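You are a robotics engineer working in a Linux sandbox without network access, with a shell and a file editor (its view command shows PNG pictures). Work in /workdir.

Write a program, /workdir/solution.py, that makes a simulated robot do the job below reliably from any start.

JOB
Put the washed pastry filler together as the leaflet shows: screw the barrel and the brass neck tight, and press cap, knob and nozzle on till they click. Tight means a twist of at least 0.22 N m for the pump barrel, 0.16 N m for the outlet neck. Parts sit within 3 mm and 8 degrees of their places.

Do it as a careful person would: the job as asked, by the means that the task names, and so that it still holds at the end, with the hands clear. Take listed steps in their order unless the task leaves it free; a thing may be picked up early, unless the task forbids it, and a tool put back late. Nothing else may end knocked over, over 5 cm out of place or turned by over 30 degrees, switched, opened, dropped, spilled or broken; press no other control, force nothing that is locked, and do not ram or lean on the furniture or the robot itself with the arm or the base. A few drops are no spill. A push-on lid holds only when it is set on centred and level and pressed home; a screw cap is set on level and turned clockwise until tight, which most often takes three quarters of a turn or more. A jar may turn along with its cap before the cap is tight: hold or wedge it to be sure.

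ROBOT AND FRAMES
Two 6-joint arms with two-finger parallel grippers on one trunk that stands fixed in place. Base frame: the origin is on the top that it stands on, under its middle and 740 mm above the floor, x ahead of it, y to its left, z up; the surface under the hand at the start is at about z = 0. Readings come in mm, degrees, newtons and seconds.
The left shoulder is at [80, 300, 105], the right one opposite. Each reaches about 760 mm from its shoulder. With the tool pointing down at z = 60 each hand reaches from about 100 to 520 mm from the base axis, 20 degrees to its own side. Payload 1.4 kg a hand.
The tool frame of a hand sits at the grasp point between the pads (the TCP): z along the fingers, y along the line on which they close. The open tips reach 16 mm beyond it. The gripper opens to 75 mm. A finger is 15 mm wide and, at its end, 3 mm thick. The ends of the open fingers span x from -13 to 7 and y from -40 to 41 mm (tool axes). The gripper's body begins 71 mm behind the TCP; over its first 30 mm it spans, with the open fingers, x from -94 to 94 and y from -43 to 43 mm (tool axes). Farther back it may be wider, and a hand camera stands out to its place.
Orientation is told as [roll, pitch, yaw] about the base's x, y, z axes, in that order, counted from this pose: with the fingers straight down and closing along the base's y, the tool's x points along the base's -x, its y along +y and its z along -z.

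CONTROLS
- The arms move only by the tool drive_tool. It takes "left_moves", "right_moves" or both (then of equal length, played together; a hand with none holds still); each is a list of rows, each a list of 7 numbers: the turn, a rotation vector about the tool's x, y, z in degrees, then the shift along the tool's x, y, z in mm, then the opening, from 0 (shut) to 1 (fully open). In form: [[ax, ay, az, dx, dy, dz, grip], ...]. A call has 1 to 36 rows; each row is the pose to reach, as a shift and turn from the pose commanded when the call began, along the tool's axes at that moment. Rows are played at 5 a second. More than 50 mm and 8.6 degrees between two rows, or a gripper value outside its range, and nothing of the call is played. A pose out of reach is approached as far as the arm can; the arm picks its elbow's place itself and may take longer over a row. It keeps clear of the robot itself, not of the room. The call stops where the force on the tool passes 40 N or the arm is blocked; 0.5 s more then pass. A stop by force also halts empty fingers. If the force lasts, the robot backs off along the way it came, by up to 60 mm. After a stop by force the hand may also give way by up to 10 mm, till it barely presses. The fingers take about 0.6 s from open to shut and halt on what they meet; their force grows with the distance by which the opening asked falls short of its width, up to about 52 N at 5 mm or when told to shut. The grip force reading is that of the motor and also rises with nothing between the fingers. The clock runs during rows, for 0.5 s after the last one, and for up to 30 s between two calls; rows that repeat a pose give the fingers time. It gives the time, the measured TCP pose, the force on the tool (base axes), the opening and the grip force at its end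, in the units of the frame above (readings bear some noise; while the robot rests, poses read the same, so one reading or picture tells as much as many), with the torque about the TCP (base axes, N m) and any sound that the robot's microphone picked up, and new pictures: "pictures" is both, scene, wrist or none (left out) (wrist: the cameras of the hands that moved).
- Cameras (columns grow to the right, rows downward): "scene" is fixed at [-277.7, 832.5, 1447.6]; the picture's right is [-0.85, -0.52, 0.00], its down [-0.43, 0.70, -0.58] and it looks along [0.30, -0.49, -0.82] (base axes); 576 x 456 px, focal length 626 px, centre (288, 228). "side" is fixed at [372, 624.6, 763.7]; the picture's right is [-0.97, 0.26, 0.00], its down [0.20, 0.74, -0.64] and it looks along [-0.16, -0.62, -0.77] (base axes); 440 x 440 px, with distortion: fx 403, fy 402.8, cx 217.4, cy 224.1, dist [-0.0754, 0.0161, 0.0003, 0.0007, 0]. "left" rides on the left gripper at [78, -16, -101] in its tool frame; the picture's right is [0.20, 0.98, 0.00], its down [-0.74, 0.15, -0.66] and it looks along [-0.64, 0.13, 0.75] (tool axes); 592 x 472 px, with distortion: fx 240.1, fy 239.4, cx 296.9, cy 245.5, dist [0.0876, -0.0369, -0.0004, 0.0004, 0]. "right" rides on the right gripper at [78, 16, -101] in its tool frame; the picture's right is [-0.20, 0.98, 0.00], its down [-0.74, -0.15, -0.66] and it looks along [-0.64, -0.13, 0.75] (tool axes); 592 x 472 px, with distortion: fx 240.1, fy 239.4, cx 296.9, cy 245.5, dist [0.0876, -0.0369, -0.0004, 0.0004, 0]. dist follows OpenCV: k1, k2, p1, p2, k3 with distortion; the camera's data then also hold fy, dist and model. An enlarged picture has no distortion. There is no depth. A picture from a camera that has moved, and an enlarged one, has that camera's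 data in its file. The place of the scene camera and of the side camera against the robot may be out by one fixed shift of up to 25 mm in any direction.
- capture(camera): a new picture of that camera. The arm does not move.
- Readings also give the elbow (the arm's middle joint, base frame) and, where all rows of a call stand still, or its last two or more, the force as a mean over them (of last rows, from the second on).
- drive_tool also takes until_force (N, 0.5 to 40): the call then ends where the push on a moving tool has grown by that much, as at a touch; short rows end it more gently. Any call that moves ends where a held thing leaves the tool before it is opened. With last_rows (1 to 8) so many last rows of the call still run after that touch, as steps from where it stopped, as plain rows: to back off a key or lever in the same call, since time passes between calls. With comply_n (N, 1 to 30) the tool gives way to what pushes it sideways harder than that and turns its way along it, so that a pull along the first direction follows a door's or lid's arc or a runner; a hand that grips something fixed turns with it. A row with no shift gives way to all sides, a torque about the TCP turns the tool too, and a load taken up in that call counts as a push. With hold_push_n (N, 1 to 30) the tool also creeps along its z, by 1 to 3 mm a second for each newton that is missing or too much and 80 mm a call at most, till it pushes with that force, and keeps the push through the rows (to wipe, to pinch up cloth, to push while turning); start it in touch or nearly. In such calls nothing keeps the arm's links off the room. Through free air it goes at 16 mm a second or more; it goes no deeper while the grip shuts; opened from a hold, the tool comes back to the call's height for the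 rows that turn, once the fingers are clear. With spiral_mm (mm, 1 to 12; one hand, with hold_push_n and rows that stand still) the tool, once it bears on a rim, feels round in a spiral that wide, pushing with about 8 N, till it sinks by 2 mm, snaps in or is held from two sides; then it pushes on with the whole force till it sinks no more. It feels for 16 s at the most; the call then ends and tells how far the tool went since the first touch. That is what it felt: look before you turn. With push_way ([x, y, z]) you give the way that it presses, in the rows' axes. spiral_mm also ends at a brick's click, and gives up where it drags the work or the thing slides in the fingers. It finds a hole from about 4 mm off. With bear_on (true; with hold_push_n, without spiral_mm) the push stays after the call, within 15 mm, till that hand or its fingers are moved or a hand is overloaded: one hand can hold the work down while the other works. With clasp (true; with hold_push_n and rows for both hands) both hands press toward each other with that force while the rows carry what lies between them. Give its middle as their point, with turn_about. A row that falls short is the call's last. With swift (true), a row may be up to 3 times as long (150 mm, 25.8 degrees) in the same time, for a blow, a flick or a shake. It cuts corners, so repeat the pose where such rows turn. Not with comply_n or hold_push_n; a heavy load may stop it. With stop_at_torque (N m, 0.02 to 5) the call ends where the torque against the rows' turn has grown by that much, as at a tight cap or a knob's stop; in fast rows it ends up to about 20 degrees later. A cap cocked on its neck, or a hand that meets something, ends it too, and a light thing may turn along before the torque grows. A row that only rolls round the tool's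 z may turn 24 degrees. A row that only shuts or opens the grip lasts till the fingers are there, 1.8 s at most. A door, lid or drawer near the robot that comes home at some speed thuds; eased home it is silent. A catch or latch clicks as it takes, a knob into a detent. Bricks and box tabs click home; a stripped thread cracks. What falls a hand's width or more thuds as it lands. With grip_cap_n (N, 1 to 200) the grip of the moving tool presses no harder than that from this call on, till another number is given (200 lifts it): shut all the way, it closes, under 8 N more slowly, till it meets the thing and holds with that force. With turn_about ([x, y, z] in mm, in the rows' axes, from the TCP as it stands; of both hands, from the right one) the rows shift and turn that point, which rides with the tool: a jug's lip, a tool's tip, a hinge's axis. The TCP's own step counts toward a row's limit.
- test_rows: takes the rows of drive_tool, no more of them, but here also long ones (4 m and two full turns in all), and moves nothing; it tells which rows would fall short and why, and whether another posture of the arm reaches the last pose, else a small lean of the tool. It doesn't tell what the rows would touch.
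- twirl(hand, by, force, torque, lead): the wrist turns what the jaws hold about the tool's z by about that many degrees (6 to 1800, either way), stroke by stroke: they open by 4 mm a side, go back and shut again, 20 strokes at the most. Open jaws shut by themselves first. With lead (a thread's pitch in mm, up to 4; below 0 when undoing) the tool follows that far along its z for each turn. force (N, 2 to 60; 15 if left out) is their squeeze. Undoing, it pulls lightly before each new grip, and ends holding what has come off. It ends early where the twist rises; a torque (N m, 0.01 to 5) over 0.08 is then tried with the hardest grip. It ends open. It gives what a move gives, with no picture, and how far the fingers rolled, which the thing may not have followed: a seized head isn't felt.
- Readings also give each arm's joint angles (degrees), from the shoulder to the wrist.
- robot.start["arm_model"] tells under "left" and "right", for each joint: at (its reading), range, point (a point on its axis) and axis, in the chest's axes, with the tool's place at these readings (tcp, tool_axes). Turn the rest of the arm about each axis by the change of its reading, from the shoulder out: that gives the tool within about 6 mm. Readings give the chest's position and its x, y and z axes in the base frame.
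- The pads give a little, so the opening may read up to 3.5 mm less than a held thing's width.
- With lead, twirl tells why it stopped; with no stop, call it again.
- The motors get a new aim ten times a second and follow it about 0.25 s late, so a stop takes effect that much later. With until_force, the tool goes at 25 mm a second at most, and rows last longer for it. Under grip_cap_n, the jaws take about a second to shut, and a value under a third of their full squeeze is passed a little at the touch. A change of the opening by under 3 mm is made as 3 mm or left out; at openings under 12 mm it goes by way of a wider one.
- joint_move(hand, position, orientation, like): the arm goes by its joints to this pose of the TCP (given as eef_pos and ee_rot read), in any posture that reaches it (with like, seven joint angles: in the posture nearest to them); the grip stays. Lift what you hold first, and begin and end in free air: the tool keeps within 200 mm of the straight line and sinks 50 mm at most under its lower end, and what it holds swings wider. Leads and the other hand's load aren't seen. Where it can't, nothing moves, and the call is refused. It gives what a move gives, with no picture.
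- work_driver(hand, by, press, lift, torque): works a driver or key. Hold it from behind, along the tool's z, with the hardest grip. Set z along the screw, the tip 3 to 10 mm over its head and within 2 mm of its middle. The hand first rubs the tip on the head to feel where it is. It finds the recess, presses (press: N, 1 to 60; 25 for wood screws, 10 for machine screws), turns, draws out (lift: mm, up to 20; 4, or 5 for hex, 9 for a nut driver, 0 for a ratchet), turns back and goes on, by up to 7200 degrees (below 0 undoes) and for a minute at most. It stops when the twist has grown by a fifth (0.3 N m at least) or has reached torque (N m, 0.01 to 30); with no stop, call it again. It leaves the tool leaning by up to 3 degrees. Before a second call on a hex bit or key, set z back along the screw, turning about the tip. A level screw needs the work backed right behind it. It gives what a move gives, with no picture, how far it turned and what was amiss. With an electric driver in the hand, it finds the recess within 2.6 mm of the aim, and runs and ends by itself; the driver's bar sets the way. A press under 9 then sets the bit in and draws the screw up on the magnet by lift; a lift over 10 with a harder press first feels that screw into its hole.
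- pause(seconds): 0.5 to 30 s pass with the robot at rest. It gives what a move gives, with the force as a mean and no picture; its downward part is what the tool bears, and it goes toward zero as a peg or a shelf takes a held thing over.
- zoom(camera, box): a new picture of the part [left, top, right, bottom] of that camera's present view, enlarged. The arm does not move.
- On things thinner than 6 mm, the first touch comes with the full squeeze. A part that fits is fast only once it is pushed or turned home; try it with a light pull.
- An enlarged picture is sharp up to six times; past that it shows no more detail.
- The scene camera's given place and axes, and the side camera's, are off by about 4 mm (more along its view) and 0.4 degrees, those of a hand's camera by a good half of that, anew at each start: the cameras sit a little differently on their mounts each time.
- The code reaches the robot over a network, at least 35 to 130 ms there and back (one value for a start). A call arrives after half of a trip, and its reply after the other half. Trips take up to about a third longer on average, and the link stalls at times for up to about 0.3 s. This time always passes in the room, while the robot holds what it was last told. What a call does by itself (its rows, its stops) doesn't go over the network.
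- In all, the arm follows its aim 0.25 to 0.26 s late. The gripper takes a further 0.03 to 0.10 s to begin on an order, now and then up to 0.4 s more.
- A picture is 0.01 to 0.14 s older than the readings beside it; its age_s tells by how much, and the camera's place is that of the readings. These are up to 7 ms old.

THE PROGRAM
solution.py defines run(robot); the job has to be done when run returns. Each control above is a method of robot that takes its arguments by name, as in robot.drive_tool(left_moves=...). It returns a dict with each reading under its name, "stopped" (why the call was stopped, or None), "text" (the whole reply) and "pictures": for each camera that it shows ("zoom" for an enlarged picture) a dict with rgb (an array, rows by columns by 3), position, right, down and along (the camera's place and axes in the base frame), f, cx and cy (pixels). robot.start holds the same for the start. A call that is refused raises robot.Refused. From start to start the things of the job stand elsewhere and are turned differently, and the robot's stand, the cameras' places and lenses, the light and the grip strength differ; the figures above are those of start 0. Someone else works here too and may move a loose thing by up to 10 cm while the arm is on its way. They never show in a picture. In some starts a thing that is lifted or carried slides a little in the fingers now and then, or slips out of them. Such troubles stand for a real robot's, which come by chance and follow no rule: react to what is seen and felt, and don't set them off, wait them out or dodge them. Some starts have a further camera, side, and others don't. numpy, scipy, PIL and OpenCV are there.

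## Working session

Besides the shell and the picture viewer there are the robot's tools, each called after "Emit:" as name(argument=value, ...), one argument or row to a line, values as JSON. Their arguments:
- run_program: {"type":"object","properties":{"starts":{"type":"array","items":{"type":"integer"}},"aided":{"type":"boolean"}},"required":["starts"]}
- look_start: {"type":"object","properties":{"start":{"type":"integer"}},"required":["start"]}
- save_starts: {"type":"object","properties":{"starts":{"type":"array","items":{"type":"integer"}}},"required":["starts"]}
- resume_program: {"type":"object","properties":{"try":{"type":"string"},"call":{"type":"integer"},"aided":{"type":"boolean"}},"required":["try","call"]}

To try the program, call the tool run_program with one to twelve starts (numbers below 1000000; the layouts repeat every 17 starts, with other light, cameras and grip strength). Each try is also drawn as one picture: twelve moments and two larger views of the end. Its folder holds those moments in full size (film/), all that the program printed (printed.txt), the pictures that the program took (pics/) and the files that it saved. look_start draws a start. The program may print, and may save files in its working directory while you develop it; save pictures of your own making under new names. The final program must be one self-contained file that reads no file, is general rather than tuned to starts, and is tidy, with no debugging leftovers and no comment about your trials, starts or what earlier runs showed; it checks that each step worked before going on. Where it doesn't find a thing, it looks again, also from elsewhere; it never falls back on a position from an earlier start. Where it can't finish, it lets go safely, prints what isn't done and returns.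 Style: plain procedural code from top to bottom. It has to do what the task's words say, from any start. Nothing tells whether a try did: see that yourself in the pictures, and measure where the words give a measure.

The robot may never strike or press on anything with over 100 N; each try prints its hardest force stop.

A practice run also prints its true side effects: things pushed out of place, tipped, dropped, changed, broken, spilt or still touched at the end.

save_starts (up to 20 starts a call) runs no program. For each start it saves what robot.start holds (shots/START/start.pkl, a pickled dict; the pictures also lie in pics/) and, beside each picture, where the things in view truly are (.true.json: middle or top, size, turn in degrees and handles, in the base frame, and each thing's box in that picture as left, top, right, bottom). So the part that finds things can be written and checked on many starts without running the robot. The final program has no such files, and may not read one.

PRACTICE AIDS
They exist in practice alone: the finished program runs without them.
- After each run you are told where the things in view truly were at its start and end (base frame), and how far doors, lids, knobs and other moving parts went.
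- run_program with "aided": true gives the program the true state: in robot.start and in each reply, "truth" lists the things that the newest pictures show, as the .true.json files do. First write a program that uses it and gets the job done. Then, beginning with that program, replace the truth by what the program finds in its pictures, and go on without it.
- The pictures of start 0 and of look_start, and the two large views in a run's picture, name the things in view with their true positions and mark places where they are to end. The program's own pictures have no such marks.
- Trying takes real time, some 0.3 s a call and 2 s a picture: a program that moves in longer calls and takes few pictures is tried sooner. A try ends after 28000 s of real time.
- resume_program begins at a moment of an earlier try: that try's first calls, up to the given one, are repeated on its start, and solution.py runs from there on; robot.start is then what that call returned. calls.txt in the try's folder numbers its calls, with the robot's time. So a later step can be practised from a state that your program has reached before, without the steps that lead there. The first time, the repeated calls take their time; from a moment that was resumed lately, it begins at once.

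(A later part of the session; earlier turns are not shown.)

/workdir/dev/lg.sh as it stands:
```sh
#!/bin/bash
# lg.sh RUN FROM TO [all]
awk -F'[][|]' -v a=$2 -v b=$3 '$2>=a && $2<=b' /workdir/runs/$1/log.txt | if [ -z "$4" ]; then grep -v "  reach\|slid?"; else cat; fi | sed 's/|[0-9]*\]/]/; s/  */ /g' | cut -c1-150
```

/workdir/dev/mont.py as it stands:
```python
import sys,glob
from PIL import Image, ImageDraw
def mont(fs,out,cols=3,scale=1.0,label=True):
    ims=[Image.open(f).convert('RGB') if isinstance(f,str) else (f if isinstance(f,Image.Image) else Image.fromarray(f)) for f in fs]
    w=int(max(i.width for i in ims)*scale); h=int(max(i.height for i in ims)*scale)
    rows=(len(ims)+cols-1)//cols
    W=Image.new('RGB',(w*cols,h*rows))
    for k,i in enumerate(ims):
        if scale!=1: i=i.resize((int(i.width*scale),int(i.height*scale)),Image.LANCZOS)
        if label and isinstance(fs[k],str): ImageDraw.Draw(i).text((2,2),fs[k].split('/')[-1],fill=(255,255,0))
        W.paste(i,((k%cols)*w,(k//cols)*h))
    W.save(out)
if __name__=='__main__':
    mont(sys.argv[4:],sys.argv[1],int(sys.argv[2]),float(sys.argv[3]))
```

```bash
cd /workdir; dev/lg.sh 038_start111 200 235; echo; dev/lg.sh 038_start107 670 690 all
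```

```text
[206] close gasket [-0.08 -0.41 -0.49 0.02 -0.03 -0.16]
[207] gap 38.20 39
[209] see gasket (0.82 0.90 0.91 [0.3 -0.2 1.2 -0.4 -1.9 -0.0]) 2 [-1. 0.4 1.5] tilt 2/2
[215] see gasket (0.87 0.90 0.12 [-0.05 0.12 0.14 0.19 -0.20 -0.01]) 1 [0.3 0.7 0.4] tilt 0/1
[215] over seat [-1.3 0.3 -0.3 0.2 -0.1 0.3]
[218] see gasket (0.87 0.90 0.04 [-0.06 0.09 0.06 0.11 -0.03 -0.01]) 1 [-0.5 -0.1 0.7] tilt 0/1
[218] over seat [-0.3 1.9 0.0 0.3 -0.1 0.3]
[221] == CP 221 gasket held 117
[222] down 51.65 [3.1 -2.5 4.5]
[227] see gasket (0.86 0.61 0.00 [-0.02 0.00 0.03 0.00 0.02 -0.00]) 3 [-0. -0.4 0.1] tilt 0/0
[227] true 34.49 [345 -47 37] yaw -62 tilt 0 (34.00 39.00)
[227] DONE gasket
[227] == CP 227 barrel 
[232] ribs 1.97
[232] inspect barrel [627.6 244.8 30.4] 0.37 [-528.9 111.7 -5.4] tilt 114/90
[232] plan barrel left lean 90 G [3.0 0.0 16.0] first 23.76 last inf onward 41.39 48
[235] see barrel (0.10 1 1.23 [0.4 2.8 1.2 1.2 -1.9 0.2]) 0 [-528.9 111.7 -1.4] tilt 114/90
[235] see barrel (0.08 0.97 4.43 [-12.2 7.5 -7.6 0.4 2.0 1.4]) 0 [-528.9 111.7 -1.4] tilt 114/90

[671] see collar (0.68 1 0.02 [-0.04 0.03 0.04 0.04 0.05 -0.00]) 4 [0.3 0.8 0.1] tilt 0/0
[671] depth 7.07 [4.8 -2.9 1.7] [0.12 0.13 -0.19 0.16 0.02 -0.05]
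[672] down 76.51 [1.7 -0.8 1.4]
[676] see collar (0.85 0.94 0.07 [-0.06 -0.04 -0.00 -0.01 0.10 -0.00]) 4 [-0. 0.3 0.6] tilt 0/0
[676] true 72.94 [344 131 79] yaw 7 tilt 0 (72.00 85.00)
[676] DONE collar
[676] == CP 676 hopper 
[680] inspect hopper [437.0 405.7 55.8] 0.62 [-1.2 0.4 0. ] tilt 0/0
[680] plan hopper left lean -30 G [-2.4 36.2 79.1] first 8.30 last 4.93 onward 4.93 0
[683] see hopper (0.71 1 0.14 [0.06 0.18 -0.48 0.23 -0.07 -0.00]) 1 [-1.2 0.4 -0.4] tilt 0/0
[684] reach [1.0 -0.2 -0.2]
[685] reach [-1.4 -1.1 -0.1]
[686] reach [-0.5 -1.0 0.1]
[687] see hopper (0.62 1 0.19 [0.10 -0.02 -0.04 -0.08 0.05 0.02]) 1 [-1.2 0.4 -0.4] tilt 0/0
[688] reach [-0.1 -0.8 -1.4]
[689] reach [-1.4 -1.1 -2.8]
[690] reach [0.94 -0.12 -0.77]
[690] close hopper [-0.3 -0.5 1.1 0.1 0.1 0.0]
```

```bash
cd /workdir; grep -n "barrel" runs/038_start111/log.txt | head -30; cat dev/surv.py | head -60
```

```text
15:[74|229] barrel 0.64 [-559.7  162.6   -1.7] tilt 15/90
156:[227|486] == CP 227 barrel 
158:[232|498] inspect barrel [627.6 244.8 30.4] 0.37 [-528.9  111.7   -5.4] tilt 114/90
159:[232|522] plan barrel left lean 90 G [3.0 0.0 16.0] first 23.76 last inf onward 41.39 48
160:[235|539]   see barrel (0.10 1 1.23 [0.4 2.8 1.2 1.2 -1.9 0.2]) 0 [-528.9  111.7   -1.4] tilt 114/90
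161:[235|539]   see barrel (0.08 0.97 4.43 [-12.2 7.5 -7.6 0.4 2.0 1.4]) 0 [-528.9  111.7   -1.4] tilt 114/90
162:[236|540] == CP 236 barrel 
163:[240|549] inspect barrel [575.3 215.0 30.5] 0 None
164:[250|566] search barrel 0 170 5 [ 450 -317   32] yaw 165 tilt 90
166:[254|579] inspect barrel [569.4 173.4 20.6] 0.67 [-469.4   87.9  -12.5] tilt 96/90
167:[254|604] plan barrel left lean 129 G [13.1 0.0 5.7] first 154.29 last inf onward 82.02 48
168:[257|620]   see barrel (0.34 0.48 4.81 [-1.1 -2.1 3.1 -5.5 2.2 -0.0]) 0 [-467.2   87.4   -8.5] tilt 94/90
173:[262|625]   see barrel (0.08 0.41 0.04 [0.01 -0.18 -0.15 0.01 0.01 0.02]) 0 [-467.2   87.4   -8.5] tilt 94/90
174:[262|625]   see barrel (0.09 0.63 0.72 [-0.0 1.6 4.3 -0.5 0.3 -0.1]) 0 [-467.2   87.4   -8.5] tilt 94/90
175:[263|626] == CP 263 barrel 
177:[267|633] inspect barrel [551.4 155.1 23.3] 0.46 [-480.6  136.3   -9.2] tilt 91/90
178:[267|638] plan barrel left lean -165 G [-1.9 0.0 51.1] first inf last inf onward inf 0
179:[267|638] == CP 267 barrel 
181:[271|648] inspect barrel [600.2 168.8 22.8] 0.63 [-465.9  115.   -15.6] tilt 93/90
182:[271|653] plan barrel left lean -165 G [-1.9 0.0 51.1] first inf last inf onward inf 0
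183:[271|653] == CP 271 barrel 
185:[275|662] inspect barrel [579.1 154.0 20.3] 0.64 [-465.2  114.7  -11.7] tilt 86/90
186:[275|667] plan barrel left lean -165 G [-1.9 0.0 51.1] first inf last inf onward inf 0
187:[275|667] == CP 275 barrel 
189:[279|675] inspect barrel [578.8 153.3 22.5] 0.37 [-484.   139.9    4. ] tilt 5/90
190:[279|677] plan barrel left lean -165 G [-1.9 0.0 51.1] first inf last inf onward inf 0
191:[279|677] == CP 279 barrel 
193:[283|685] inspect barrel [603.8 172.2 39.1] 0.56 [-467.   117.8   -9.4] tilt 82/90
194:[283|690] plan barrel left lean -165 G [-1.9 0.0 51.1] first inf last inf onward inf 0
195:[283|690] == CP 283 barrel 
from lib import *
from mont import mont
import glob
def world_from(x,P,things,arms):
    w=Bag(base_missed=0,robot=None,arms=arms,things={},x=x,P=P)
    for i,name in enumerate(NAMES):
        kind=name.rstrip(' 2'); w.things[name]=Bag(name=name,kind=kind,body=SHAPES[kind],colour=LOOKS[kind][0],slots=np.arange(6)+72+6*i,T=things.get(name),holder=None,fitted=False,tried=[],not_at=[],seen_from=[],fast=False)
    w.base=w.things['base']; w.things['stand'].T=np.eye(4)
    n=72+6*len(NAMES); w.x=np.r_[x,np.zeros(n-len(x))]; w.P=np.pad(P,(0,n-len(P))); return w
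def survey_of(d,name='survey'):
    x,P,things,arms,pics,TR=pickle.load(open(f'/workdir/runs/{d}/{name}.pkl','rb')); w=world_from(x,P,things,arms); TRUE.clear(); TRUE.update(TR)
    for p in pics:
        p.rgb=cv2.imdecode(p.png,1).astype(np.float32)/255; p.lab=cv2.cvtColor(p.rgb,cv2.COLOR_RGB2Lab); p.colour=None; p.rgb8=cv2.imdecode(p.png,1); l=np.log(p.rgb+.02); p.chroma=(l[...,::2]-l[...,1:2]-getattr(p,'cast',0)).astype(np.float16); p.arm=arms[p.arm]; p.q=p.q.copy()
    w.pics=pics; return w
def state(d,n):
    x,P,things,arms,an,shot,TR=pickle.load(open(f'/workdir/runs/{d}/st/%03d.pkl'%n,'rb')); w=world_from(x,P,{k:v['T'] for k,v in things.items()},arms); TRUE.clear(); TRUE.update(TR)
    for k,v in things.items(): w.things[k].holder=arms.get(v['holder']); w.things[k].fitted=v['fitted']
    for a in arms.values(): a.load=w.things.get(a.load)
    shot=dict(shot,rgb=cv2.imdecode(shot['rgb'],1)); w.robot=Bag(capture=lambda camera:{'pictures':{camera:shot}})
    return w,picture(w,arms[an])
```

```bash
cd /workdir; diff <(sed -n '/^def survey/,/^def close_looks/p' src_bak9/g_survey.py) <(sed -n '/^def survey/,/^def close_looks/p' src/g_survey.py); sed -n '/^def find(/,$p' src_bak9/d_see.py; sed -n '/^def seeds(/,/^def propped/p' src_bak9/d_see.py
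```

```text
2,3c2,3
<     """Finds the loose parts round the base and the boards."""
<     pics = [pic for pic in sweep(w, table_spots(w, 450, 200, 200), 3, 8) if pic.marks]
---
>     """Finds the leaflet, and the loose parts round the base and the boards."""
>     pics = [pic for pic in scan(w, table_spots(w, 450, 200, 200)) if pic.marks]
5,10c5,12
<     leaflet, guess = w.things['leaflet'], w.things['leaflet'].T
<     if not best_of(w, leaflet, [guess @ shift(x, 0, 0) for x in (0, -45, 45, -90, 90)], pics, [18, 12, 0.1, 0.05, 0.05, 2], 0.3):
<         put(w, leaflet, guess, [0] * 6)
<     for name in NAMES[len(FIXTURES):]:
<         score = find(w, w.things[name], pics, table_spots(w, 450, 200, 250), 50, 0.3)
<         log(name, score, true_error(w, w.things[name]))  #DEV
---
>     leaflet = w.things['leaflet']
>     poses = leaflet.T @ shift([0, -45, 45, -90, 90], 0, 0)
>     if not best_of(w, leaflet, poses, pics, [18, 12, *FLAT, 2], 0.3):
>         keep_room_for_leaflet(w, w.base.T)
>     for thing in w.things.values():
>         if thing.name not in FIXTURES:
>             find(w, thing, pics, table_spots(w, 450, 200, 250), 50, 0.3)
>             log(thing.name, true_error(w, thing))  #DEV
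12a15
> def close_looks(w, point, distance, half, slants, avoid=()):
def find(w, thing, pics, spots, radius, least=0.35):
    """Looks for a thing round some spots of the table."""
    put(w, thing, None, [0] * 6)
    body, poses = thing.body, []
    for score, T in guesses(w, thing, pics, spots, radius):
        alike = [other for other in poses if length(carry(T, body.middle) - carry(other, body.middle)) < body.size / 2]
        same = [other for other in alike if angle_between(T[:3, :3].T, other[:3, :3].T).max() < 20]
        new_tilt = all(abs(T[2, 2] - other[2, 2]) > 0.1 for other in alike)
        if score > 0.15 and len(poses) < 12 and (len(alike) < 5 or new_tilt) and not same:
            poses.append(T)
    if thing is w.base:
        # Its long edges agree wherever it is laid along them, and either way round.
        poses += [T @ shift(x, 0, 0) @ turn(2, yaw) for T in poses[:1] for x in (-70, -35, 0, 35, 70) for yaw in (0, 180)]
    if thing.name in FIXTURES:
        return best_of(w, thing, poses, pics, [10, 10, 8, 3, 3, 6], least)
    if thing.kind == 'barrel' and len(spots) > 1 and w.things['pump board'].T is not None:
        poses.append(w.things['pump board'].T @ shift(*BARREL_HOLDER, 12.5))
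    if thing.kind == 'barrel':
        poses += along_wall(w, thing, pics, spots, radius)
    poses += [leaning for T in poses[:3] for leaning in propped(w, body, T) if thing.kind != 'ball']
    return best_of(w, thing, poses, pics, [4, 4, 5, 11, 11, 25], least)


def seeds(w, thing, pics, spots, radius):
    """Patches near the spots, of the thing's colour and about its size, on which the pictures agree; clearest first."""
    body, spots, out = thing.body, np.array(spots)[:, :2], []
    cell = max(3.5, body.size / 12)
    blur = max(min(body.high[0], 0.4 * body.size) * 0.6, 4.5) / cell
    for level in {'barrel': (25, 81), 'hopper': (40, 90), 'ball': (12, 27)}.get(thing.kind, [20]):
        points = grid_round((spots.min(0) + spots.max(0)) / 2, level, cell, int((np.ptp(spots, axis=0).max() / 2 + radius + body.size) / cell))
        maps = np.array([colour_map(w, pic, thing, points, np.nan) for pic in pics])
        values = np.nansum(maps, 0) / (np.isfinite(maps).sum(0) + 0.6)
        blob = cv2.GaussianBlur(values, (0, 0), blur) - cv2.GaussianBlur(values, (0, 0), 3 * blur)
        peaks = (blob > 0.08) & (blob == cv2.dilate(blob, np.ones((int(5 * blur) | 1,) * 2)))
        free = [distance_to(t.body, carry(inverse(place_of(w, t)), points[peaks])) > (30 if t.name == 'stand' and not thing.tried else 3)
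                for t in placed(w) if t.name not in FIXTURES[:3]]
        free += [length(points[peaks][:, :2] - place[:2]) > 25 for place in thing.not_at]
        free.append(np.abs(points[peaks][:, None, :2] - spots).max(2).min(1) <= radius + 0.3 * body.size)
        out += list(zip(blob[peaks] * np.all(free, 0), points[peaks]))
    return [at for score, at in sorted(out, key=lambda seed: -seed[0]) if score]


def guesses(w, thing, pics, spots, radius):
    """Resting poses whose silhouettes cover patches of the thing's colour, best first."""
    body, cell, out = thing.body, thing.body.size / 9, []
    rests = [turn(2, yaw) @ turn(1, tilt) for tilt in LOOKS[thing.kind][1]
             for yaw in (range(0, 360, 15 if body.size > 55 else 30) if tilt % 180 or body.solids else [0])]
    for at in seeds(w, thing, pics, spots, radius)[:min(30, 6 + 150 // len(rests) + 12 * (thing.kind == 'barrel'))]:
        window = grid_round(at, at[2], cell, 22)
        views = [(pic, colour_map(w, pic, thing, window)) for pic in best_views(w, pics, at, 3)]
        for rot in rests if views else ():
            T = at_rest(w, body, rot, at)
            scores = sum(cv2.matchTemplate(values, stencil(pic, body, T, window[8:-8, 8:-8]), cv2.TM_CCORR) for pic, values in views)
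            best = np.unravel_index(scores.argmax(), scores.shape)
            out.append((scores[best] / (len(views) + 0.2), at_rest(w, body, rot, at[:2] + (np.array(best) - 8) * cell)))
    return sorted(out, key=lambda guess: -guess[0])


def ribs(pics, barrel):
    """How much more ribbed the upper half of a barrel at this pose looks than its lower half."""
    total = 0
    for pic in pics:
        T = inverse(pic.pose) @ barrel
        eye = inverse(T)[:3, 3]
        a, z = np.meshgrid(np.arctan2(eye[1], eye[0]) + np.radians(np.arange(-50, 51, 2)), np.r_[20:33:2, 43:56:2])
        pixels, ok = project(pic.lens, carry(T, np.stack([20 * np.cos(a), 20 * np.sin(a), z], -1).reshape(-1, 3)))
        light = sample(pic.lab, pixels)[:, 0].reshape(a.shape)
        rough = np.median(np.abs(2 * light[:, 3:-3] - light[:, :-6] - light[:, 6:]), 1)
        total += ok.all() * np.log((np.median(rough[7:]) + 0.5) / (np.median(rough[:7]) + 0.5))
    return total


def along_wall(w, thing, pics, spots, radius):
    """Poses near the spots in which the barrel may lie along the wall. It is as grey as that, so its ribs have to tell."""
    marks = []
    for x in range(-700, 700, 6):
        at = carry(w.base.T, [x, WALL - 20, 20])
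        if np.abs(np.array(spots) - at)[:, :2].max(1).min() < radius:
            T = pose(w.base.T[:3, :3], at) @ turn(1, 90) @ pose(at=-thing.body.middle)
            clear = [pic for pic in best_views(w, pics, at, 9) if not in_front(blockers_of(w, pic, thing), carry(inverse(pic.pose), [at]))[0]]
            marks.append((ribs(clear[:3], T), T))
    marks.sort(key=lambda pair: pair[0])
    return [T for mark, T in marks[:2] + marks[-2:] if abs(mark) > 0.5]


def agreement(w, thing, pics):
    """Fits the thing in the pictures. Says how well edges and colour agree there, from 0 to about 1."""
    body, marks, trust = thing.body, [], 0.75 if thing.colour == 'steel' else 0.5
    for pic in pics:
        found = follow(w, pic, thing, alone=True, least=0.25)
        if found.in_view:
            at = middle_of(w, thing)
            window = grid_round(at, at[2], body.size / 9, 14)
            cover = (colour_map(w, pic, thing, window) * stencil(pic, body, place_of(w, thing), window)).sum()
            if thing.kind == 'barrel':
                cover = np.clip(abs(ribs([pic], thing.T)) - 0.4, cover, 1)
            marks.append((found.share, (trust * found.match + (1 - trust) * cover) * (1 if found.surprise < 40 else 0.5)))
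    return sum(share * mark for share, mark in marks) / (sum(share for share, _ in marks) + 0.15)


def best_of(w, thing, poses, pics, spread, least):
    """Fits the thing from each of the poses and believes the best. Returns how well it was seen, or 0 and forgets it."""
    best = (least, None)
    for T in poses:
        views = pics if thing.name in FIXTURES else best_views(w, pics, carry(T, thing.body.middle), 4)
        put(w, thing, T, spread)
        agreement(w, thing, views)
        put(w, thing, thing.T, np.divide(spread, 3))
        score = agreement(w, thing, views)
        if score > best[0] and all(length(middle_of(w, thing) - place) > 25 for place in thing.not_at):
            best = score, thing.T
    put(w, thing, best[1], np.divide(spread, 2.5))
    return 0 if best[1] is None else best[0]


def find(w, thing, pics, spots, radius, least=0.35):
    """Looks for a thing round some spots of the table."""
    put(w, thing, None, [0] * 6)
    body, poses = thing.body, []
    for score, T in guesses(w, thing, pics, spots, radius):
        alike = [other for other in poses if length(carry(T, body.middle) - carry(other, body.middle)) < body.size / 2]
        same = [other for other in alike if angle_between(T[:3, :3].T, other[:3, :3].T).max() < 20]
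        new_tilt = all(abs(T[2, 2] - other[2, 2]) > 0.1 for other in alike)
        if score > 0.15 and len(poses) < 12 and (len(alike) < 5 or new_tilt) and not same:
            poses.append(T)
    if thing is w.base:
        # Its long edges agree wherever it is laid along them, and either way round.
        poses += [T @ shift(x, 0, 0) @ turn(2, yaw) for T in poses[:1] for x in (-70, -35, 0, 35, 70) for yaw in (0, 180)]
    if thing.name in FIXTURES:
        return best_of(w, thing, poses, pics, [10, 10, 8, 3, 3, 6], least)
    if thing.kind == 'barrel' and len(spots) > 1 and w.things['pump board'].T is not None:
        poses.append(w.things['pump board'].T @ shift(*BARREL_HOLDER, 12.5))
    if thing.kind == 'barrel':
        poses += along_wall(w, thing, pics, spots, radius)
    poses += [leaning for T in poses[:3] for leaning in propped(w, body, T) if thing.kind != 'ball']
    return best_of(w, thing, poses, pics, [4, 4, 5, 11, 11, 25], least)
```

```bash
cd /workdir; sed -n 1,30p runs/038_start111/log.txt | cut -c1-170; sed -n 150,260p runs/038_start111/log.txt | grep -v "  reach" | cut -c1-170; ls runs/038_start111 runs/038_start111/ov | head -80
```

```text
[24|36] pin right base 0.68
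[27|46] pin left base 0.71
[33|63] boards [0.44 0.55 0.51 0.47]
[36|69] pin right pump board 0.54
[39|76] pin left hopper board 0.43
[41|79] pin left hopper board 0.51
[74|155] collar 0.79 [ 0.5  1.6 -0.4] tilt 27/26
[74|158] gasket 0.41 [-3.3  6.3 -5.8] tilt 3/0
[74|163] knob 0.75 [ 0.2  1.3 -1.2] tilt 1/0
[74|172] cage 0.56 [-0.5 -0.   0.9] tilt 0/0
[74|178] neck 0.59 [-0.1  1.3 -1.7] tilt 89/90
[74|194] cover 0.53 [-5.8  9.1 -6. ] tilt 0/0
[74|208] hopper 0.55 [-0.7  1.   0.3] tilt 0/0
[74|215] cap 0.71 [ 1.2  1.2 -0.1] tilt 1/0
[74|229] barrel 0.64 [-559.7  162.6   -1.7] tilt 15/90
[74|233] nozzle 0.85 [ 1.1 -0.5 -0.1] tilt 101/101
[74|237] piston 0.42 [-1.5  2.1  3. ] tilt 100/95
[74|238] ball 0.50 [-0.  -0.7  2.5] tilt 1/0
[74|239] ball 2 0.34 [-2.8  5.8 -5.7] tilt 1/0
[74|239] == CP 74 ball 
[79|261] inspect ball [269.4 211.9 29.3] 0.65 [-0.3  0.1  1.2] tilt 2/0
[79|262] plan ball left lean -10 G [-2.9 0.0 18.7] first 19.52 last 4.51 onward 4.51 0
[82|266]   see ball (0.64 1 0.04 [0.52 0.04 -0.22 -0.04 0.03 -0.01]) 0 [-0.3  0.7  1. ] tilt 2/0
[83|267]    reach [-0.1 1.5 -0.4]
[84|268]    reach [-2.7 1.7 -1.1]
[85|268]    reach [-1.3 1.4 -1.5]
[86|269]    reach [-0.9 0.7 -1.3]
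[87|270]   see ball (0.63 1 0.43 [0.79 -0.18 0.01 -0.01 -0.04 -0.02]) 0 [-0.2  1.1  0.9] tilt 2/0
[88|271]    reach [-0.6 0.5 -1.0]
[89|272]    reach [-1.0 1.3 -1.7]
[221|474] == CP 221 gasket held 117
[222|476]   down 51.65 [3.1 -2.5 4.5]
[227|486]   see gasket (0.86 0.61 0.00 [-0.02 0.00 0.03 0.00 0.02 -0.00]) 3 [-0.  -0.4  0.1] tilt 0/0
[227|486]   true 34.49 [345 -47  37] yaw -62 tilt 0 (34.00 39.00)
[227|486] DONE gasket
[227|486] == CP 227 barrel 
[232|498] ribs 1.97
[232|498] inspect barrel [627.6 244.8 30.4] 0.37 [-528.9  111.7   -5.4] tilt 114/90
[232|522] plan barrel left lean 90 G [3.0 0.0 16.0] first 23.76 last inf onward 41.39 48
[235|539]   see barrel (0.10 1 1.23 [0.4 2.8 1.2 1.2 -1.9 0.2]) 0 [-528.9  111.7   -1.4] tilt 114/90
[235|539]   see barrel (0.08 0.97 4.43 [-12.2 7.5 -7.6 0.4 2.0 1.4]) 0 [-528.9  111.7   -1.4] tilt 114/90
[236|540] == CP 236 barrel 
[240|549] inspect barrel [575.3 215.0 30.5] 0 None
[250|566] search barrel 0 170 5 [ 450 -317   32] yaw 165 tilt 90
[254|579] ribs -3.47
[254|579] inspect barrel [569.4 173.4 20.6] 0.67 [-469.4   87.9  -12.5] tilt 96/90
[254|604] plan barrel left lean 129 G [13.1 0.0 5.7] first 154.29 last inf onward 82.02 48
[257|620]   see barrel (0.34 0.48 4.81 [-1.1 -2.1 3.1 -5.5 2.2 -0.0]) 0 [-467.2   87.4   -8.5] tilt 94/90
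[262|625]   see barrel (0.08 0.41 0.04 [0.01 -0.18 -0.15 0.01 0.01 0.02]) 0 [-467.2   87.4   -8.5] tilt 94/90
[262|625]   see barrel (0.09 0.63 0.72 [-0.0 1.6 4.3 -0.5 0.3 -0.1]) 0 [-467.2   87.4   -8.5] tilt 94/90
[263|626] == CP 263 barrel 
[267|633] ribs -1.58
[267|633] inspect barrel [551.4 155.1 23.3] 0.46 [-480.6  136.3   -9.2] tilt 91/90
[267|638] plan barrel left lean -165 G [-1.9 0.0 51.1] first inf last inf onward inf 0
[267|638] == CP 267 barrel 
[271|648] ribs -2.46
[271|648] inspect barrel [600.2 168.8 22.8] 0.63 [-465.9  115.   -15.6] tilt 93/90
[271|653] plan barrel left lean -165 G [-1.9 0.0 51.1] first inf last inf onward inf 0
[271|653] == CP 271 barrel 
[275|662] ribs 2.75
[275|662] inspect barrel [579.1 154.0 20.3] 0.64 [-465.2  114.7  -11.7] tilt 86/90
[275|667] plan barrel left lean -165 G [-1.9 0.0 51.1] first inf last inf onward inf 0
[275|667] == CP 275 barrel 
[279|675] ribs 1.54
[279|675] inspect barrel [578.8 153.3 22.5] 0.37 [-484.   139.9    4. ] tilt 5/90
[279|677] plan barrel left lean -165 G [-1.9 0.0 51.1] first inf last inf onward inf 0
[279|677] == CP 279 barrel 
[283|685] ribs -3.45
[283|685] inspect barrel [603.8 172.2 39.1] 0.56 [-467.   117.8   -9.4] tilt 82/90
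[283|690] plan barrel left lean -165 G [-1.9 0.0 51.1] first inf last inf onward inf 0
[283|690] == CP 283 barrel 
[287|699] inspect barrel [581.8 155.1 25.2] 0 None
[299|717] search barrel 0 170 6 [ 450 -317   32] yaw 165 tilt 90
[301|723]   base? 0.61
[332|766] search barrel 140 400 16 [ 450 -317   32] yaw 165 tilt 90
[354|812] search barrel 370 2000 10 [ 450 -317   32] yaw 165 tilt 90
[358|825] ribs 3.99
[358|825] inspect barrel [467.4 -312.8 30.7] 0.62 [-0.2 -0.3 -0.7] tilt 90/90
[358|840] plan barrel right lean -58 G [-9.9 0.0 67.0] first 48.11 last 8.11 onward 8.11 48
[361|855]   see barrel (0.46 1 0.10 [0.34 -0.53 -0.04 -0.46 -0.11 -0.00]) 1 [-0.1 -0.2 -1. ] tilt 90/90
[365|859]   see barrel (0.45 1 0.20 [0.18 0.07 -0.09 -0.04 -0.13 -0.00]) 1 [-0.1 -0.4 -0.9] tilt 90/90
[371|865]   close barrel [-0.0 -0.5 -1.3 0.2 -0.0 0.1]
[372|867]   gap 38.50 40
[374|871]   slid? [0.50 0.53 0.51 0.35 0.41 0.50 0.42 0.22 0.24]
[374|871]   see barrel (0.53 0.86 1.91 [1.3 -3.3 -0.5 -2.1 0.0 0.4]) 1 [ 0.2 -0.   0.2] tilt 87/88
[379|886]   slid? [0.58 0.57 0.39 0.42 0.37 0.55 0.38 0.29 0.26]
[379|886]   see barrel (0.58 0.87 0.05 [0.08 -0.12 -0.01 -0.23 -0.14 0.02]) 3 [-0.7  0.2 -0.2] tilt 0/1
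[379|886]   over seat [-1.4 -1.4 -1.9 -0.4 0.2 -0.3]
[384|894]   slid? [0.58 0.58 0.36 0.48 0.46 0.52 0.38 0.29 0.28]
[384|894]   see barrel (0.58 0.87 0.18 [-0.05 -0.03 0.01 0.01 0.20 0.05]) 1 [-0.3  0.2  0.2] tilt 1/1
[384|894]   over seat [1.4 -1.6 2.5 -0.4 -0.3 0.1]
[386|897] == CP 386 barrel held 183
[388|900]   slid? [0.53 0.54 0.34 0.49 0.44 0.51 0.36 0.29 0.27]
[388|900]   see barrel (0.54 0.59 0.48 [0.28 -0.70 -0.05 -0.70 -0.23 0.02]) 1 [-0.6  0.6 -0.5] tilt 1/0
[388|901]   depth 5.15 [-0.8 -1.2 0.6] [0.09 0.02 -0.04 -0.08 0.08 -0.23]
[389|903]   down 46.26 [-2.2 -1.2 -5.0]
[393|908]   see barrel (0.53 1 0.02 [0.04 0.00 -0.00 0.03 -0.01 -0.00]) 4 [-0.2  0.1 -0.2] tilt 0/0
[393|909]   true 45.10 [345 -47  83] yaw -124 tilt 0 (45.00 120.00)
[393|909] == CP 393 barrel 
[393|909] stroke right 20.00 120 [2.0 -0.0 52.5]
[396|913]   see barrel (0.62 1 0.52 [-0.18 0.07 -0.01 -0.10 0.11 -0.00]) 3 [-0.1 -0.2 -0.2] tilt 0/0
[399|917]   see barrel (0.66 1 0.78 [0.11 0.03 0.15 -0.01 0.08 0.00]) 2 [-0.2 -0.2  0. ] tilt 0/0
[401|919] == CP 401 barrel fast
[403|932]   turn False False 39.40 [-2.8 -3.0 -0.9] [-0.23 0.10 0.08] [0.1 0.4 -0.5 0.6 -0.1 1.0]
[407|946]   turn False False 39.30 [3.6 4.0 6.0] [-0.16 0.37 0.02] [0.0 0.4 -0.2 0.4 0.5 1.2]
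[411|960]   turn False False 39.40 [-2.5 -3.1 -0.2] [-0.15 0.25 0.08] [-0.0 0.5 -0.5 0.7 0.6 1.4]
[415|971]   turn False False 39.30 [-2.1 -3.6 -0.6] [-0.19 0.32 0.07] [0.0 0.2 -0.0 0.2 0.8 1.0]
[419|984]   turn False False 39.30 [-4.3 -4.7 1.2] [0.16 -0.11 0.09] [0.14 0.24 0.05 0.03 0.58 0.91]
[423|999]   turn False False 39.30 [-2.1 -2.2 2.3] [-0.21 0.38 0.11] [0.1 0.2 0.1 0.2 0.9 1.5]
[427|1021]   turn False False 39.30 [-2.6 -3.4 0.3] [-0.12 0.26 0.07] [0.1 -0.3 0.6 -0.3 0.9 1.3]
[431|1042]   turn False False 39.30 [-2.4 -3.0 0.9] [-0.20 0.27 0.07] [0.2 0.1 0.2 0.2 0.6 1.5]
[435|1062]   turn False False 39.30 [-2.0 -4.3 0.0] [-0.07 0.26 0.09] [0.10 -0.10 0.24 0.05 0.43 0.91]
[439|1072] STOP drive_tool stopped in row 4 (right hand): the torque grew by the amount asked; the commanded pose is now the measured one
[439|1072]   turn True False 39.30 [-3.6 -3.0 0.3] [0.00 0.25 -0.34] [0.11 0.14 -0.17 0.30 0.33 0.47]
[446|1084]   turn False True 38.40 [6.0 1.4 5.1] [0.07 0.30 0.71] [0.0 -0.2 0.5 -1.0 2.2 6.0]
runs/038_start111:
calls.txt
cp
film
film.png
log.txt
ov
pics
printed.txt
q.txt
search154.pkl
search250.pkl
search299.pkl
search332.pkl
search354.pkl
solution.py
st
survey.pkl
tape.pkl

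runs/038_start111/ov:
079_ball_i0.jpg
079_ball_i1.jpg
082_ball.jpg
087_ball.jpg
093_ball.jpg
096_ball.jpg
101_ball.jpg
114_ball_2_i0.jpg
114_ball_2_i1.jpg
118_ball_2.jpg
122_ball_2.jpg
128_ball_2.jpg
131_ball_2.jpg
134_ball_2.jpg
146_cage_i0.jpg
146_cage_i1.jpg
158_cage_i0.jpg
158_cage_i1.jpg
161_cage.jpg
165_cage.jpg
170_cage.jpg
174_cage.jpg
179_cage.jpg
183_cage.jpg
188_cage.jpg
192_gasket_i0.jpg
192_gasket_i1.jpg
195_gasket.jpg
199_gasket.jpg
209_gasket.jpg
215_gasket.jpg
218_gasket.jpg
227_gasket.jpg
232_barrel_i0.jpg
232_barrel_i1.jpg
235_barrel.jpg
240_barrel_i0.jpg
240_barrel_i1.jpg
254_barrel_i0.jpg
254_barrel_i1.jpg
257_barrel.jpg
262_barrel.jpg
267_barrel_i0.jpg
267_barrel_i1.jpg
271_barrel_i0.jpg
271_barrel_i1.jpg
275_barrel_i0.jpg
275_barrel_i1.jpg
279_barrel_i0.jpg
279_barrel_i1.jpg
283_barrel_i0.jpg
283_barrel_i1.jpg
287_barrel_i0.jpg
287_barrel_i1.jpg
358_barrel_i0.jpg
358_barrel_i1.jpg
361_barrel.jpg
365_barrel.jpg
374_barrel.jpg
```

```bash
cd /workdir; cd runs/038_start111/ov; python3 /workdir/dev/mont.py /tmp/m.png 4 0.7 232_barrel_i0.jpg 232_barrel_i1.jpg 254_barrel_i0.jpg 254_barrel_i1.jpg 267_barrel_i0.jpg 271_barrel_i1.jpg 275_barrel_i0.jpg 358_barrel_i0.jpg; cat ../printed.txt | tail -40
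```

```text
The pastry filler is assembled.
```

View /tmp/m.png

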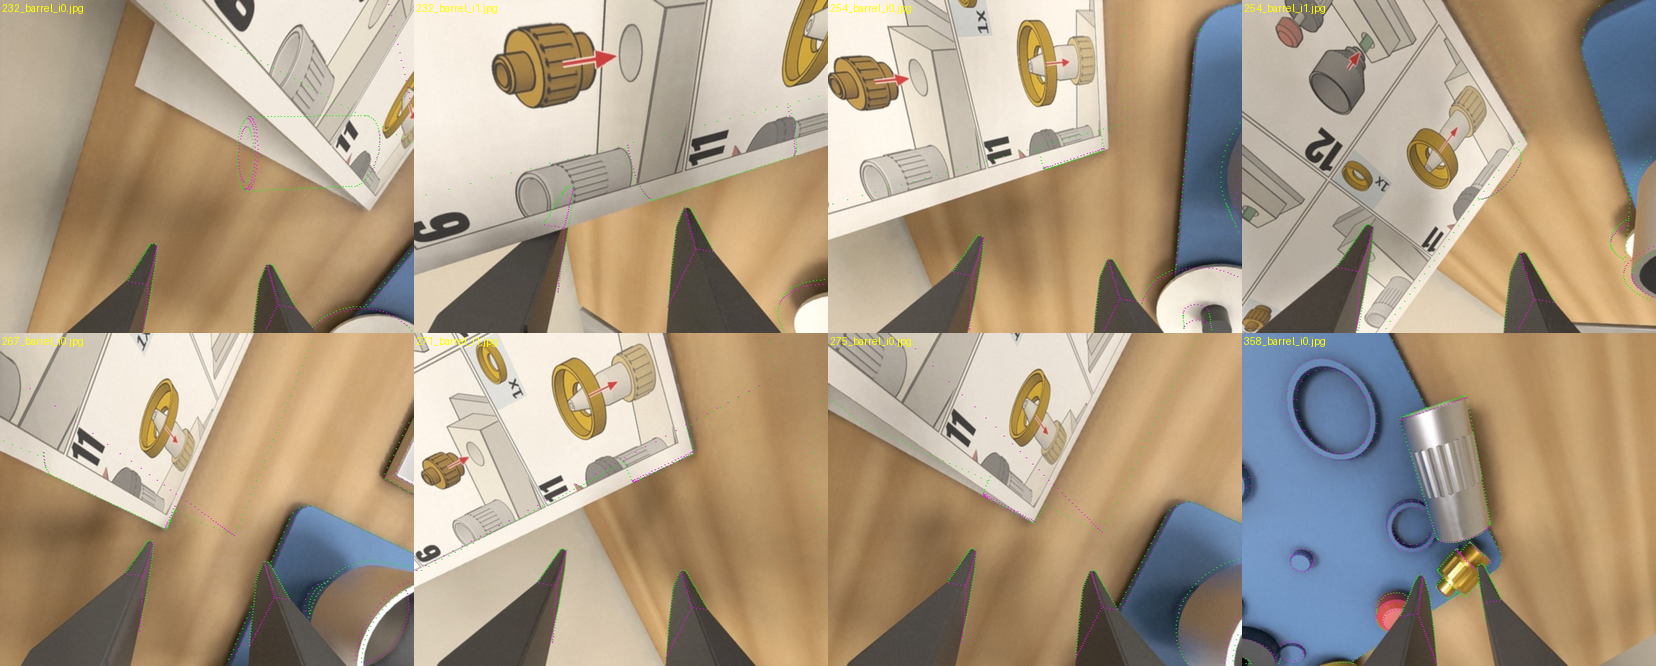

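```bash
cd /workdir; export OMP_NUM_THREADS=1 OPENBLAS_NUM_THREADS=1; cat dev/hooks.py | sed -n 1,140p; ls runs/*/survey.pkl | wc -l
```

```text
import pickle, time, os, sys
np.set_printoptions(precision=2,suppress=True,linewidth=200)
cv2.setNumThreads(1)
def short(n): return n if 'board' in n else n.split()[-1]
def truth_poses(truth):
    """name -> candidate poses from a truth list"""
    out={}; nb=0
    for t in truth:
        n=short(t['name']); c=np.array(t['centre'],float)
        if n=='ball': n=('ball','ball 2')[nb]; nb+=1
        if n in ('base','hopper board','pump board','leaflet'): out[n]=[shift(c[0],c[1],0)@turn(2,t['yaw'])]; continue
        b=SHAPES[n.rstrip(' 2')]
        if t['tilt']<3 or t['tilt']>177 or 'ball' in n: out[n]=[pose(at=c)@turn(2,t['yaw'])@turn(0,0 if 'ball' in n else t['tilt'])@pose(at=-b.middle)]
        else: out[n]=[pose(at=c)@turn(2,a)@turn(1,t['tilt'])@turn(2,s)@pose(at=-b.middle) for a in range(0,360,20) for s in ((0,60,120) if n=='cage' else (0,))]
    return out
def overlay(w,pic,k=1,fingers=True):
    im=cv2.resize((255*(pic.rgb8/255)**.8).astype(np.uint8),None,fx=k,fy=k,interpolation=cv2.INTER_CUBIC); items=blockers_of(w,pic,None); n=10 if pic.q is pic.arm.q else 5
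    for i,(b,T) in enumerate(items):
        if i>=n or (i%5<2 and fingers):
            e=visible_edges(pic,b,T,items[:i]+items[i+1:])
            for (u,v),c in zip(e.pixels*k,e.contour): im[int(v),int(u):int(u)+2]=(0,255,0) if c else (255,0,255)
    return im
T00=time.time(); TRUE={}; DEV=Bag(fits=[],n=0,pics=[],w=None)
def fmt(x):
    if isinstance(x,(float,np.floating)): return '%.2f'%x
    if isinstance(x,np.ndarray): return '['+' '.join('%.1f'%v if np.abs(x).max()>.95 else '%.2f'%v for v in x.ravel())+']'
    if isinstance(x,(tuple,list)): return '('+' '.join(map(fmt,x))+')'
    if isinstance(x,dict) and 'centre' in x: return '%s yaw %d tilt %d'%(np.array(x['centre']).astype(int),x['yaw'],x['tilt'])
    return str(x)
def log(*a):
    with open('log.txt','a') as f: print('[%d|%.0f]'%(DEV.n,time.time()-T00),*map(fmt,a),file=f)
def note_truth(tr):
    if not tr: return
    balls=[t for t in tr if 'ball' in t['name']]
    for t in tr:
        if 'ball' not in t['name']: TRUE[short(t['name'])]=t
    if len(balls)==2: TRUE['ball'],TRUE['ball 2']=balls
    DEV.balls=balls
TAPE=[False]
def tape(k,a,r):
    if TAPE[0]:
        r=dict(r,pictures={n:dict(p,rgb=cv2.imencode('.png',p['rgb'])[1]) for n,p in (r.get('pictures') or {}).items()})
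        with open('tape.pkl','ab') as f: pickle.dump((k,a,r),f)
class Spy:
    def __init__(s,r): s.r=r; s.start=r.start; s.Refused=r.Refused; note_truth(r.start.get('truth')); tape('start',{},r.start)
    def __getattr__(s,k):
        def f(**a):
            r=getattr(s.r,k)(**a); DEV.n+=1; tape(k,a,r); note_truth(r.get('truth')); DEV.last=r
            if 'left_joint angles' in r: open('q.txt','a').write('%d %s %s\n'%(DEV.n,k,' '.join(str(v) for h in HANDS for v in r[h+'_joint angles']+r[h+'_force'])))
            if r.get('stopped'): log('STOP',k,r['stopped'][:110])
            if r.get('heard'): log('HEARD',r['heard'])
            return r
        return f
def true_error(w,t):
    c=[TRUE[k] for k in TRUE if k.rstrip(' 2')==t.kind]+(getattr(DEV,'balls',[]) if t.kind=='ball' else [])
    if not c or t.T is None: return None
    c=min(c,key=lambda x:length(middle_of(w,t)-x['centre'])); B=truth_poses([TRUE['base']])['base'][0]
    e=carry(inverse(w.base.T),middle_of(w,t))-carry(inverse(B),c['centre'])
    return '%s tilt %.0f/%d'%(np.round(e,1),angle_between(place_of(w,t)[:3,2],UP),c['tilt'])
def dump(w,pics,name='survey'):
    pics=[Bag(**{k:v for k,v in vars(p).items() if k not in('lab','tint','rgb8','arm','chroma')},arm=p.arm.name,cast=np.median((np.log(p.rgb8/255+.02)[...,::2]-np.log(p.rgb8/255+.02)[...,1:2]-p.chroma)[::20,::20].reshape(-1,2),0),png=cv2.imencode('.png',p.rgb8)[1]) for p in pics]
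    things={n:t.T for n,t in w.things.items()}; arms={n:Bag(**vars(a)) for n,a in w.arms.items()}
    pickle.dump((w.x,w.P,things,arms,pics,dict(TRUE)),open(name+'.pkl','wb'))
def snap(w,pic,tag):
    os.makedirs('ov',exist_ok=True); cv2.imwrite('ov/%03d_%s.jpg'%(DEV.n,tag.replace(' ','_')),overlay(w,pic)[...,::-1],[cv2.IMWRITE_JPEG_QUALITY,92])
def keep_state(w,arm,shot):
    if not isinstance(w.robot,Spy): return
    os.makedirs('st',exist_ok=True)
    things={n:dict(T=t.T,holder=t.holder and t.holder.name,fitted=t.fitted) for n,t in w.things.items()}
    arms={n:Bag(**dict(vars(a),load=a.load and a.load.name)) for n,a in w.arms.items()}
    pickle.dump((w.x,w.P,things,arms,arm.name,dict(shot,rgb=cv2.imencode('.png',shot['rgb'])[1]),dict(TRUE)),open('st/%03d.pkl'%DEV.n,'wb'))
def pack(w):
    things={n:dict(T=t.T,holder=t.holder and t.holder.name,fitted=t.fitted,fast=t.fast) for n,t in w.things.items()}
    arms={n:Bag(**dict(vars(a),load=a.load and a.load.name)) for n,a in w.arms.items()}
    return (w.x,w.P,things,arms,dict(TRUE))
def checkpoint(w,step,tag=''):
    os.makedirs('cp',exist_ok=True); pickle.dump(pack(w),open('cp/%04d.pkl'%DEV.n,'wb')); log('== CP',DEV.n,step.name,tag)
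def restore(robot,path):
    x,P,things,arms,TR=pickle.load(open(path,'rb'))[:5]; TRUE.update(TR if isinstance(TR,dict) else {})
    w=Bag(base_missed=0,clicks=0,robot=robot and Spy(robot),arms=arms,things={},x=x,P=P); DEV.n=int(os.path.basename(path)[:-4])
    for i,name in enumerate(NAMES):
        kind=name.rstrip(' 2'); v=things[name]
        w.things[name]=Bag(name=name,kind=kind,body=SHAPES[kind],colour=LOOKS[kind][0],slots=np.arange(6)+72+6*i,T=v['T'],holder=arms.get(v['holder']),fitted=v['fitted'],fast=v.get('fast',False),tried=[],not_at=[],seen_from=[])
    for a in arms.values(): a.load=w.things.get(a.load); a.lead=getattr(a,'lead',a.aim-a.q)
    w.base=w.things['base']; return w
85
```

```bash
cd /workdir; grep -n "DEV" src/*.py | cut -c1-200; cat build.py; cat exp/none.py
```

```text
src/d_see.py:33:    keep_state(w, arm, shot)  #DEV
src/d_see.py:42:               rgb8=(rgb * 255).round().astype(np.uint8),  #DEV
src/d_see.py:124:               contour=contour[ok],  #DEV
src/d_see.py:228:    found = follow(w, pic, thing, least)  #DEV
src/d_see.py:229:    log('  see', thing.name, (found.match, found.share, found.surprise, found.step), pic.marks, true_error(w, thing))  #DEV
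src/d_see.py:230:    snap(w, pic, thing.name)  #DEV
src/d_see.py:231:    return found.good  #DEV
src/f_move.py:70:        log('   reach', miss)  #DEV
src/f_move.py:80:        log('no route', arm.q, goal)  #DEV
src/f_move.py:113:        log('WEDGED', arm.gap)  #DEV
src/g_survey.py:36:        log('  base?', base.match)  #DEV
src/g_survey.py:84:        log('pin', arm.name, thing.name, score)  #DEV
src/g_survey.py:118:    log('boards', scores)  #DEV
src/g_survey.py:129:    log('base again', w.base.T[:3, 3], w.base.T[:3, 0], TRUE.get('base'))  #DEV
src/g_survey.py:165:    dump(w, pics)  #DEV
src/g_survey.py:173:            log(thing.name, true_error(w, thing))  #DEV
src/g_survey.py:203:        log('inspect', thing.name, point, 0)  #DEV
src/g_survey.py:204:        for i, pic in enumerate(pics): snap(w, pic, thing.name + '_i%d' % i)  #DEV
src/g_survey.py:206:    if thing.kind == 'barrel': log('ribs', ribs(pics, thing.T))  #DEV
src/g_survey.py:209:    log('inspect', thing.name, point, true_error(w, thing))  #DEV
src/g_survey.py:210:    for i, pic in enumerate(pics): snap(w, pic, thing.name + '_i%d' % i)  #DEV
src/g_survey.py:230:        log('search', thing.name, near, far, len(pics), TRUE.get(thing.name))  #DEV
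src/g_survey.py:231:        dump(w, pics, 'search%d' % DEV.n)  #DEV
src/h_plan.py:241:        log('plan', thing.name, 'none')  #DEV
src/h_plan.py:248:    log('plan', thing.name, arms[hand].name, 'lean', grips.lean[grip], 'G', grips.G[grip][:3, 3], 'first', taking[best], 'last', direct[best], 'onward', onward[best], len(rests))  #D
src/i_handle.py:19:    log('  slid?', np.array([mark for mark, _ in marks]))  #DEV
src/i_handle.py:30:        log('SLID', unscrew(T @ inverse(thing.T)))  #DEV
src/i_handle.py:69:        log('  straighten', T[:3, 3], T[:3, 2])  #DEV
src/i_handle.py:82:    log('  close', thing.name, off)  #DEV
src/i_handle.py:89:    log('  gap', arm.gap, width)  #DEV
src/i_handle.py:135:        log('  set down', T[:3, 3], SLANTS[slant], costs[i].min())  #DEV
src/j_fit.py:23:        log('  press', force, arm.force, tool_pose(w, arm)[:3, 3] - tool[:3, 3])  #DEV
src/j_fit.py:49:        log('  over seat', unscrew(inverse(seat_pose(w, step, height) @ turn(2, spin)) @ place_of(w, arm.load)))  #DEV
src/j_fit.py:65:    log('  depth', depth, arm.force, w.x[arm.slots][PLAY])  #DEV
src/j_fit.py:90:        checkpoint(w, step, 'held %d' % spin)  #DEV
src/j_fit.py:97:            log('  down', place_of(w, arm.load)[2, 3], arm.force)  #DEV
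src/j_fit.py:147:        log('  turn', snug, tight, arm.gap, arm.force, np.array(DEV.last[arm.name + '_ft_torque']), arm.aim - arm.q)  #DEV
src/j_fit.py:175:    log('stroke', arm.name, angle_between(-plan.G[:3, 2], UP), plan.stroke, plan.G[:3, 3])  #DEV
src/j_fit.py:186:    checkpoint(w, step, 'fast')  #DEV
src/j_fit.py:211:    log('  ball', light[radius < 3].mean() / np.median(light[(radius > 5.5) & (radius < 8)]), pic.marks)  #DEV
src/j_fit.py:237:                log('  true', place_of(w, thing)[2, 3], TRUE.get(thing.kind), TRUE.get(thing.kind, {}).get('foot_top_z'))  #DEV
src/j_fit.py:251:        log('LOOSE')  #DEV
src/j_fit.py:289:        checkpoint(w, step)  #DEV
src/j_fit.py:303:            log('SLIPPED')  #DEV
src/j_fit.py:327:    robot = Spy(robot)  #DEV
src/j_fit.py:336:                log('DONE', todo[0].name)  #DEV
src/j_fit.py:340:            import traceback; log('EXCEPTION', traceback.format_exc())  #DEV
src/j_fit.py:345:    log('END', len(todo))  #DEV
#!/usr/bin/env python3
"""build.py [final] [main file]: joins src/*.py into solution.py (lines marked #DEV are dropped in the final one)"""
import sys,glob,re
final='final' in sys.argv
mains=[a for a in sys.argv[1:] if a.endswith('.py')]
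txt=''.join(open(f).read() for f in sorted(glob.glob('/workdir/src/[a-z]_*.py')))
if final:
    txt=''.join(l for l in txt.splitlines(True) if '#DEV' not in l).rstrip()+'\n'
else:
    txt+='\n'+open('/workdir/dev/hooks.py').read()
    open('/workdir/dev/lib.py','w').write(txt)
    for m in mains: txt+='\n'+open(m).read()
if final or mains: open('/workdir/solution.py','w').write(txt)
compile(txt,'s','exec'); print(len(txt.splitlines()),'lines')
```

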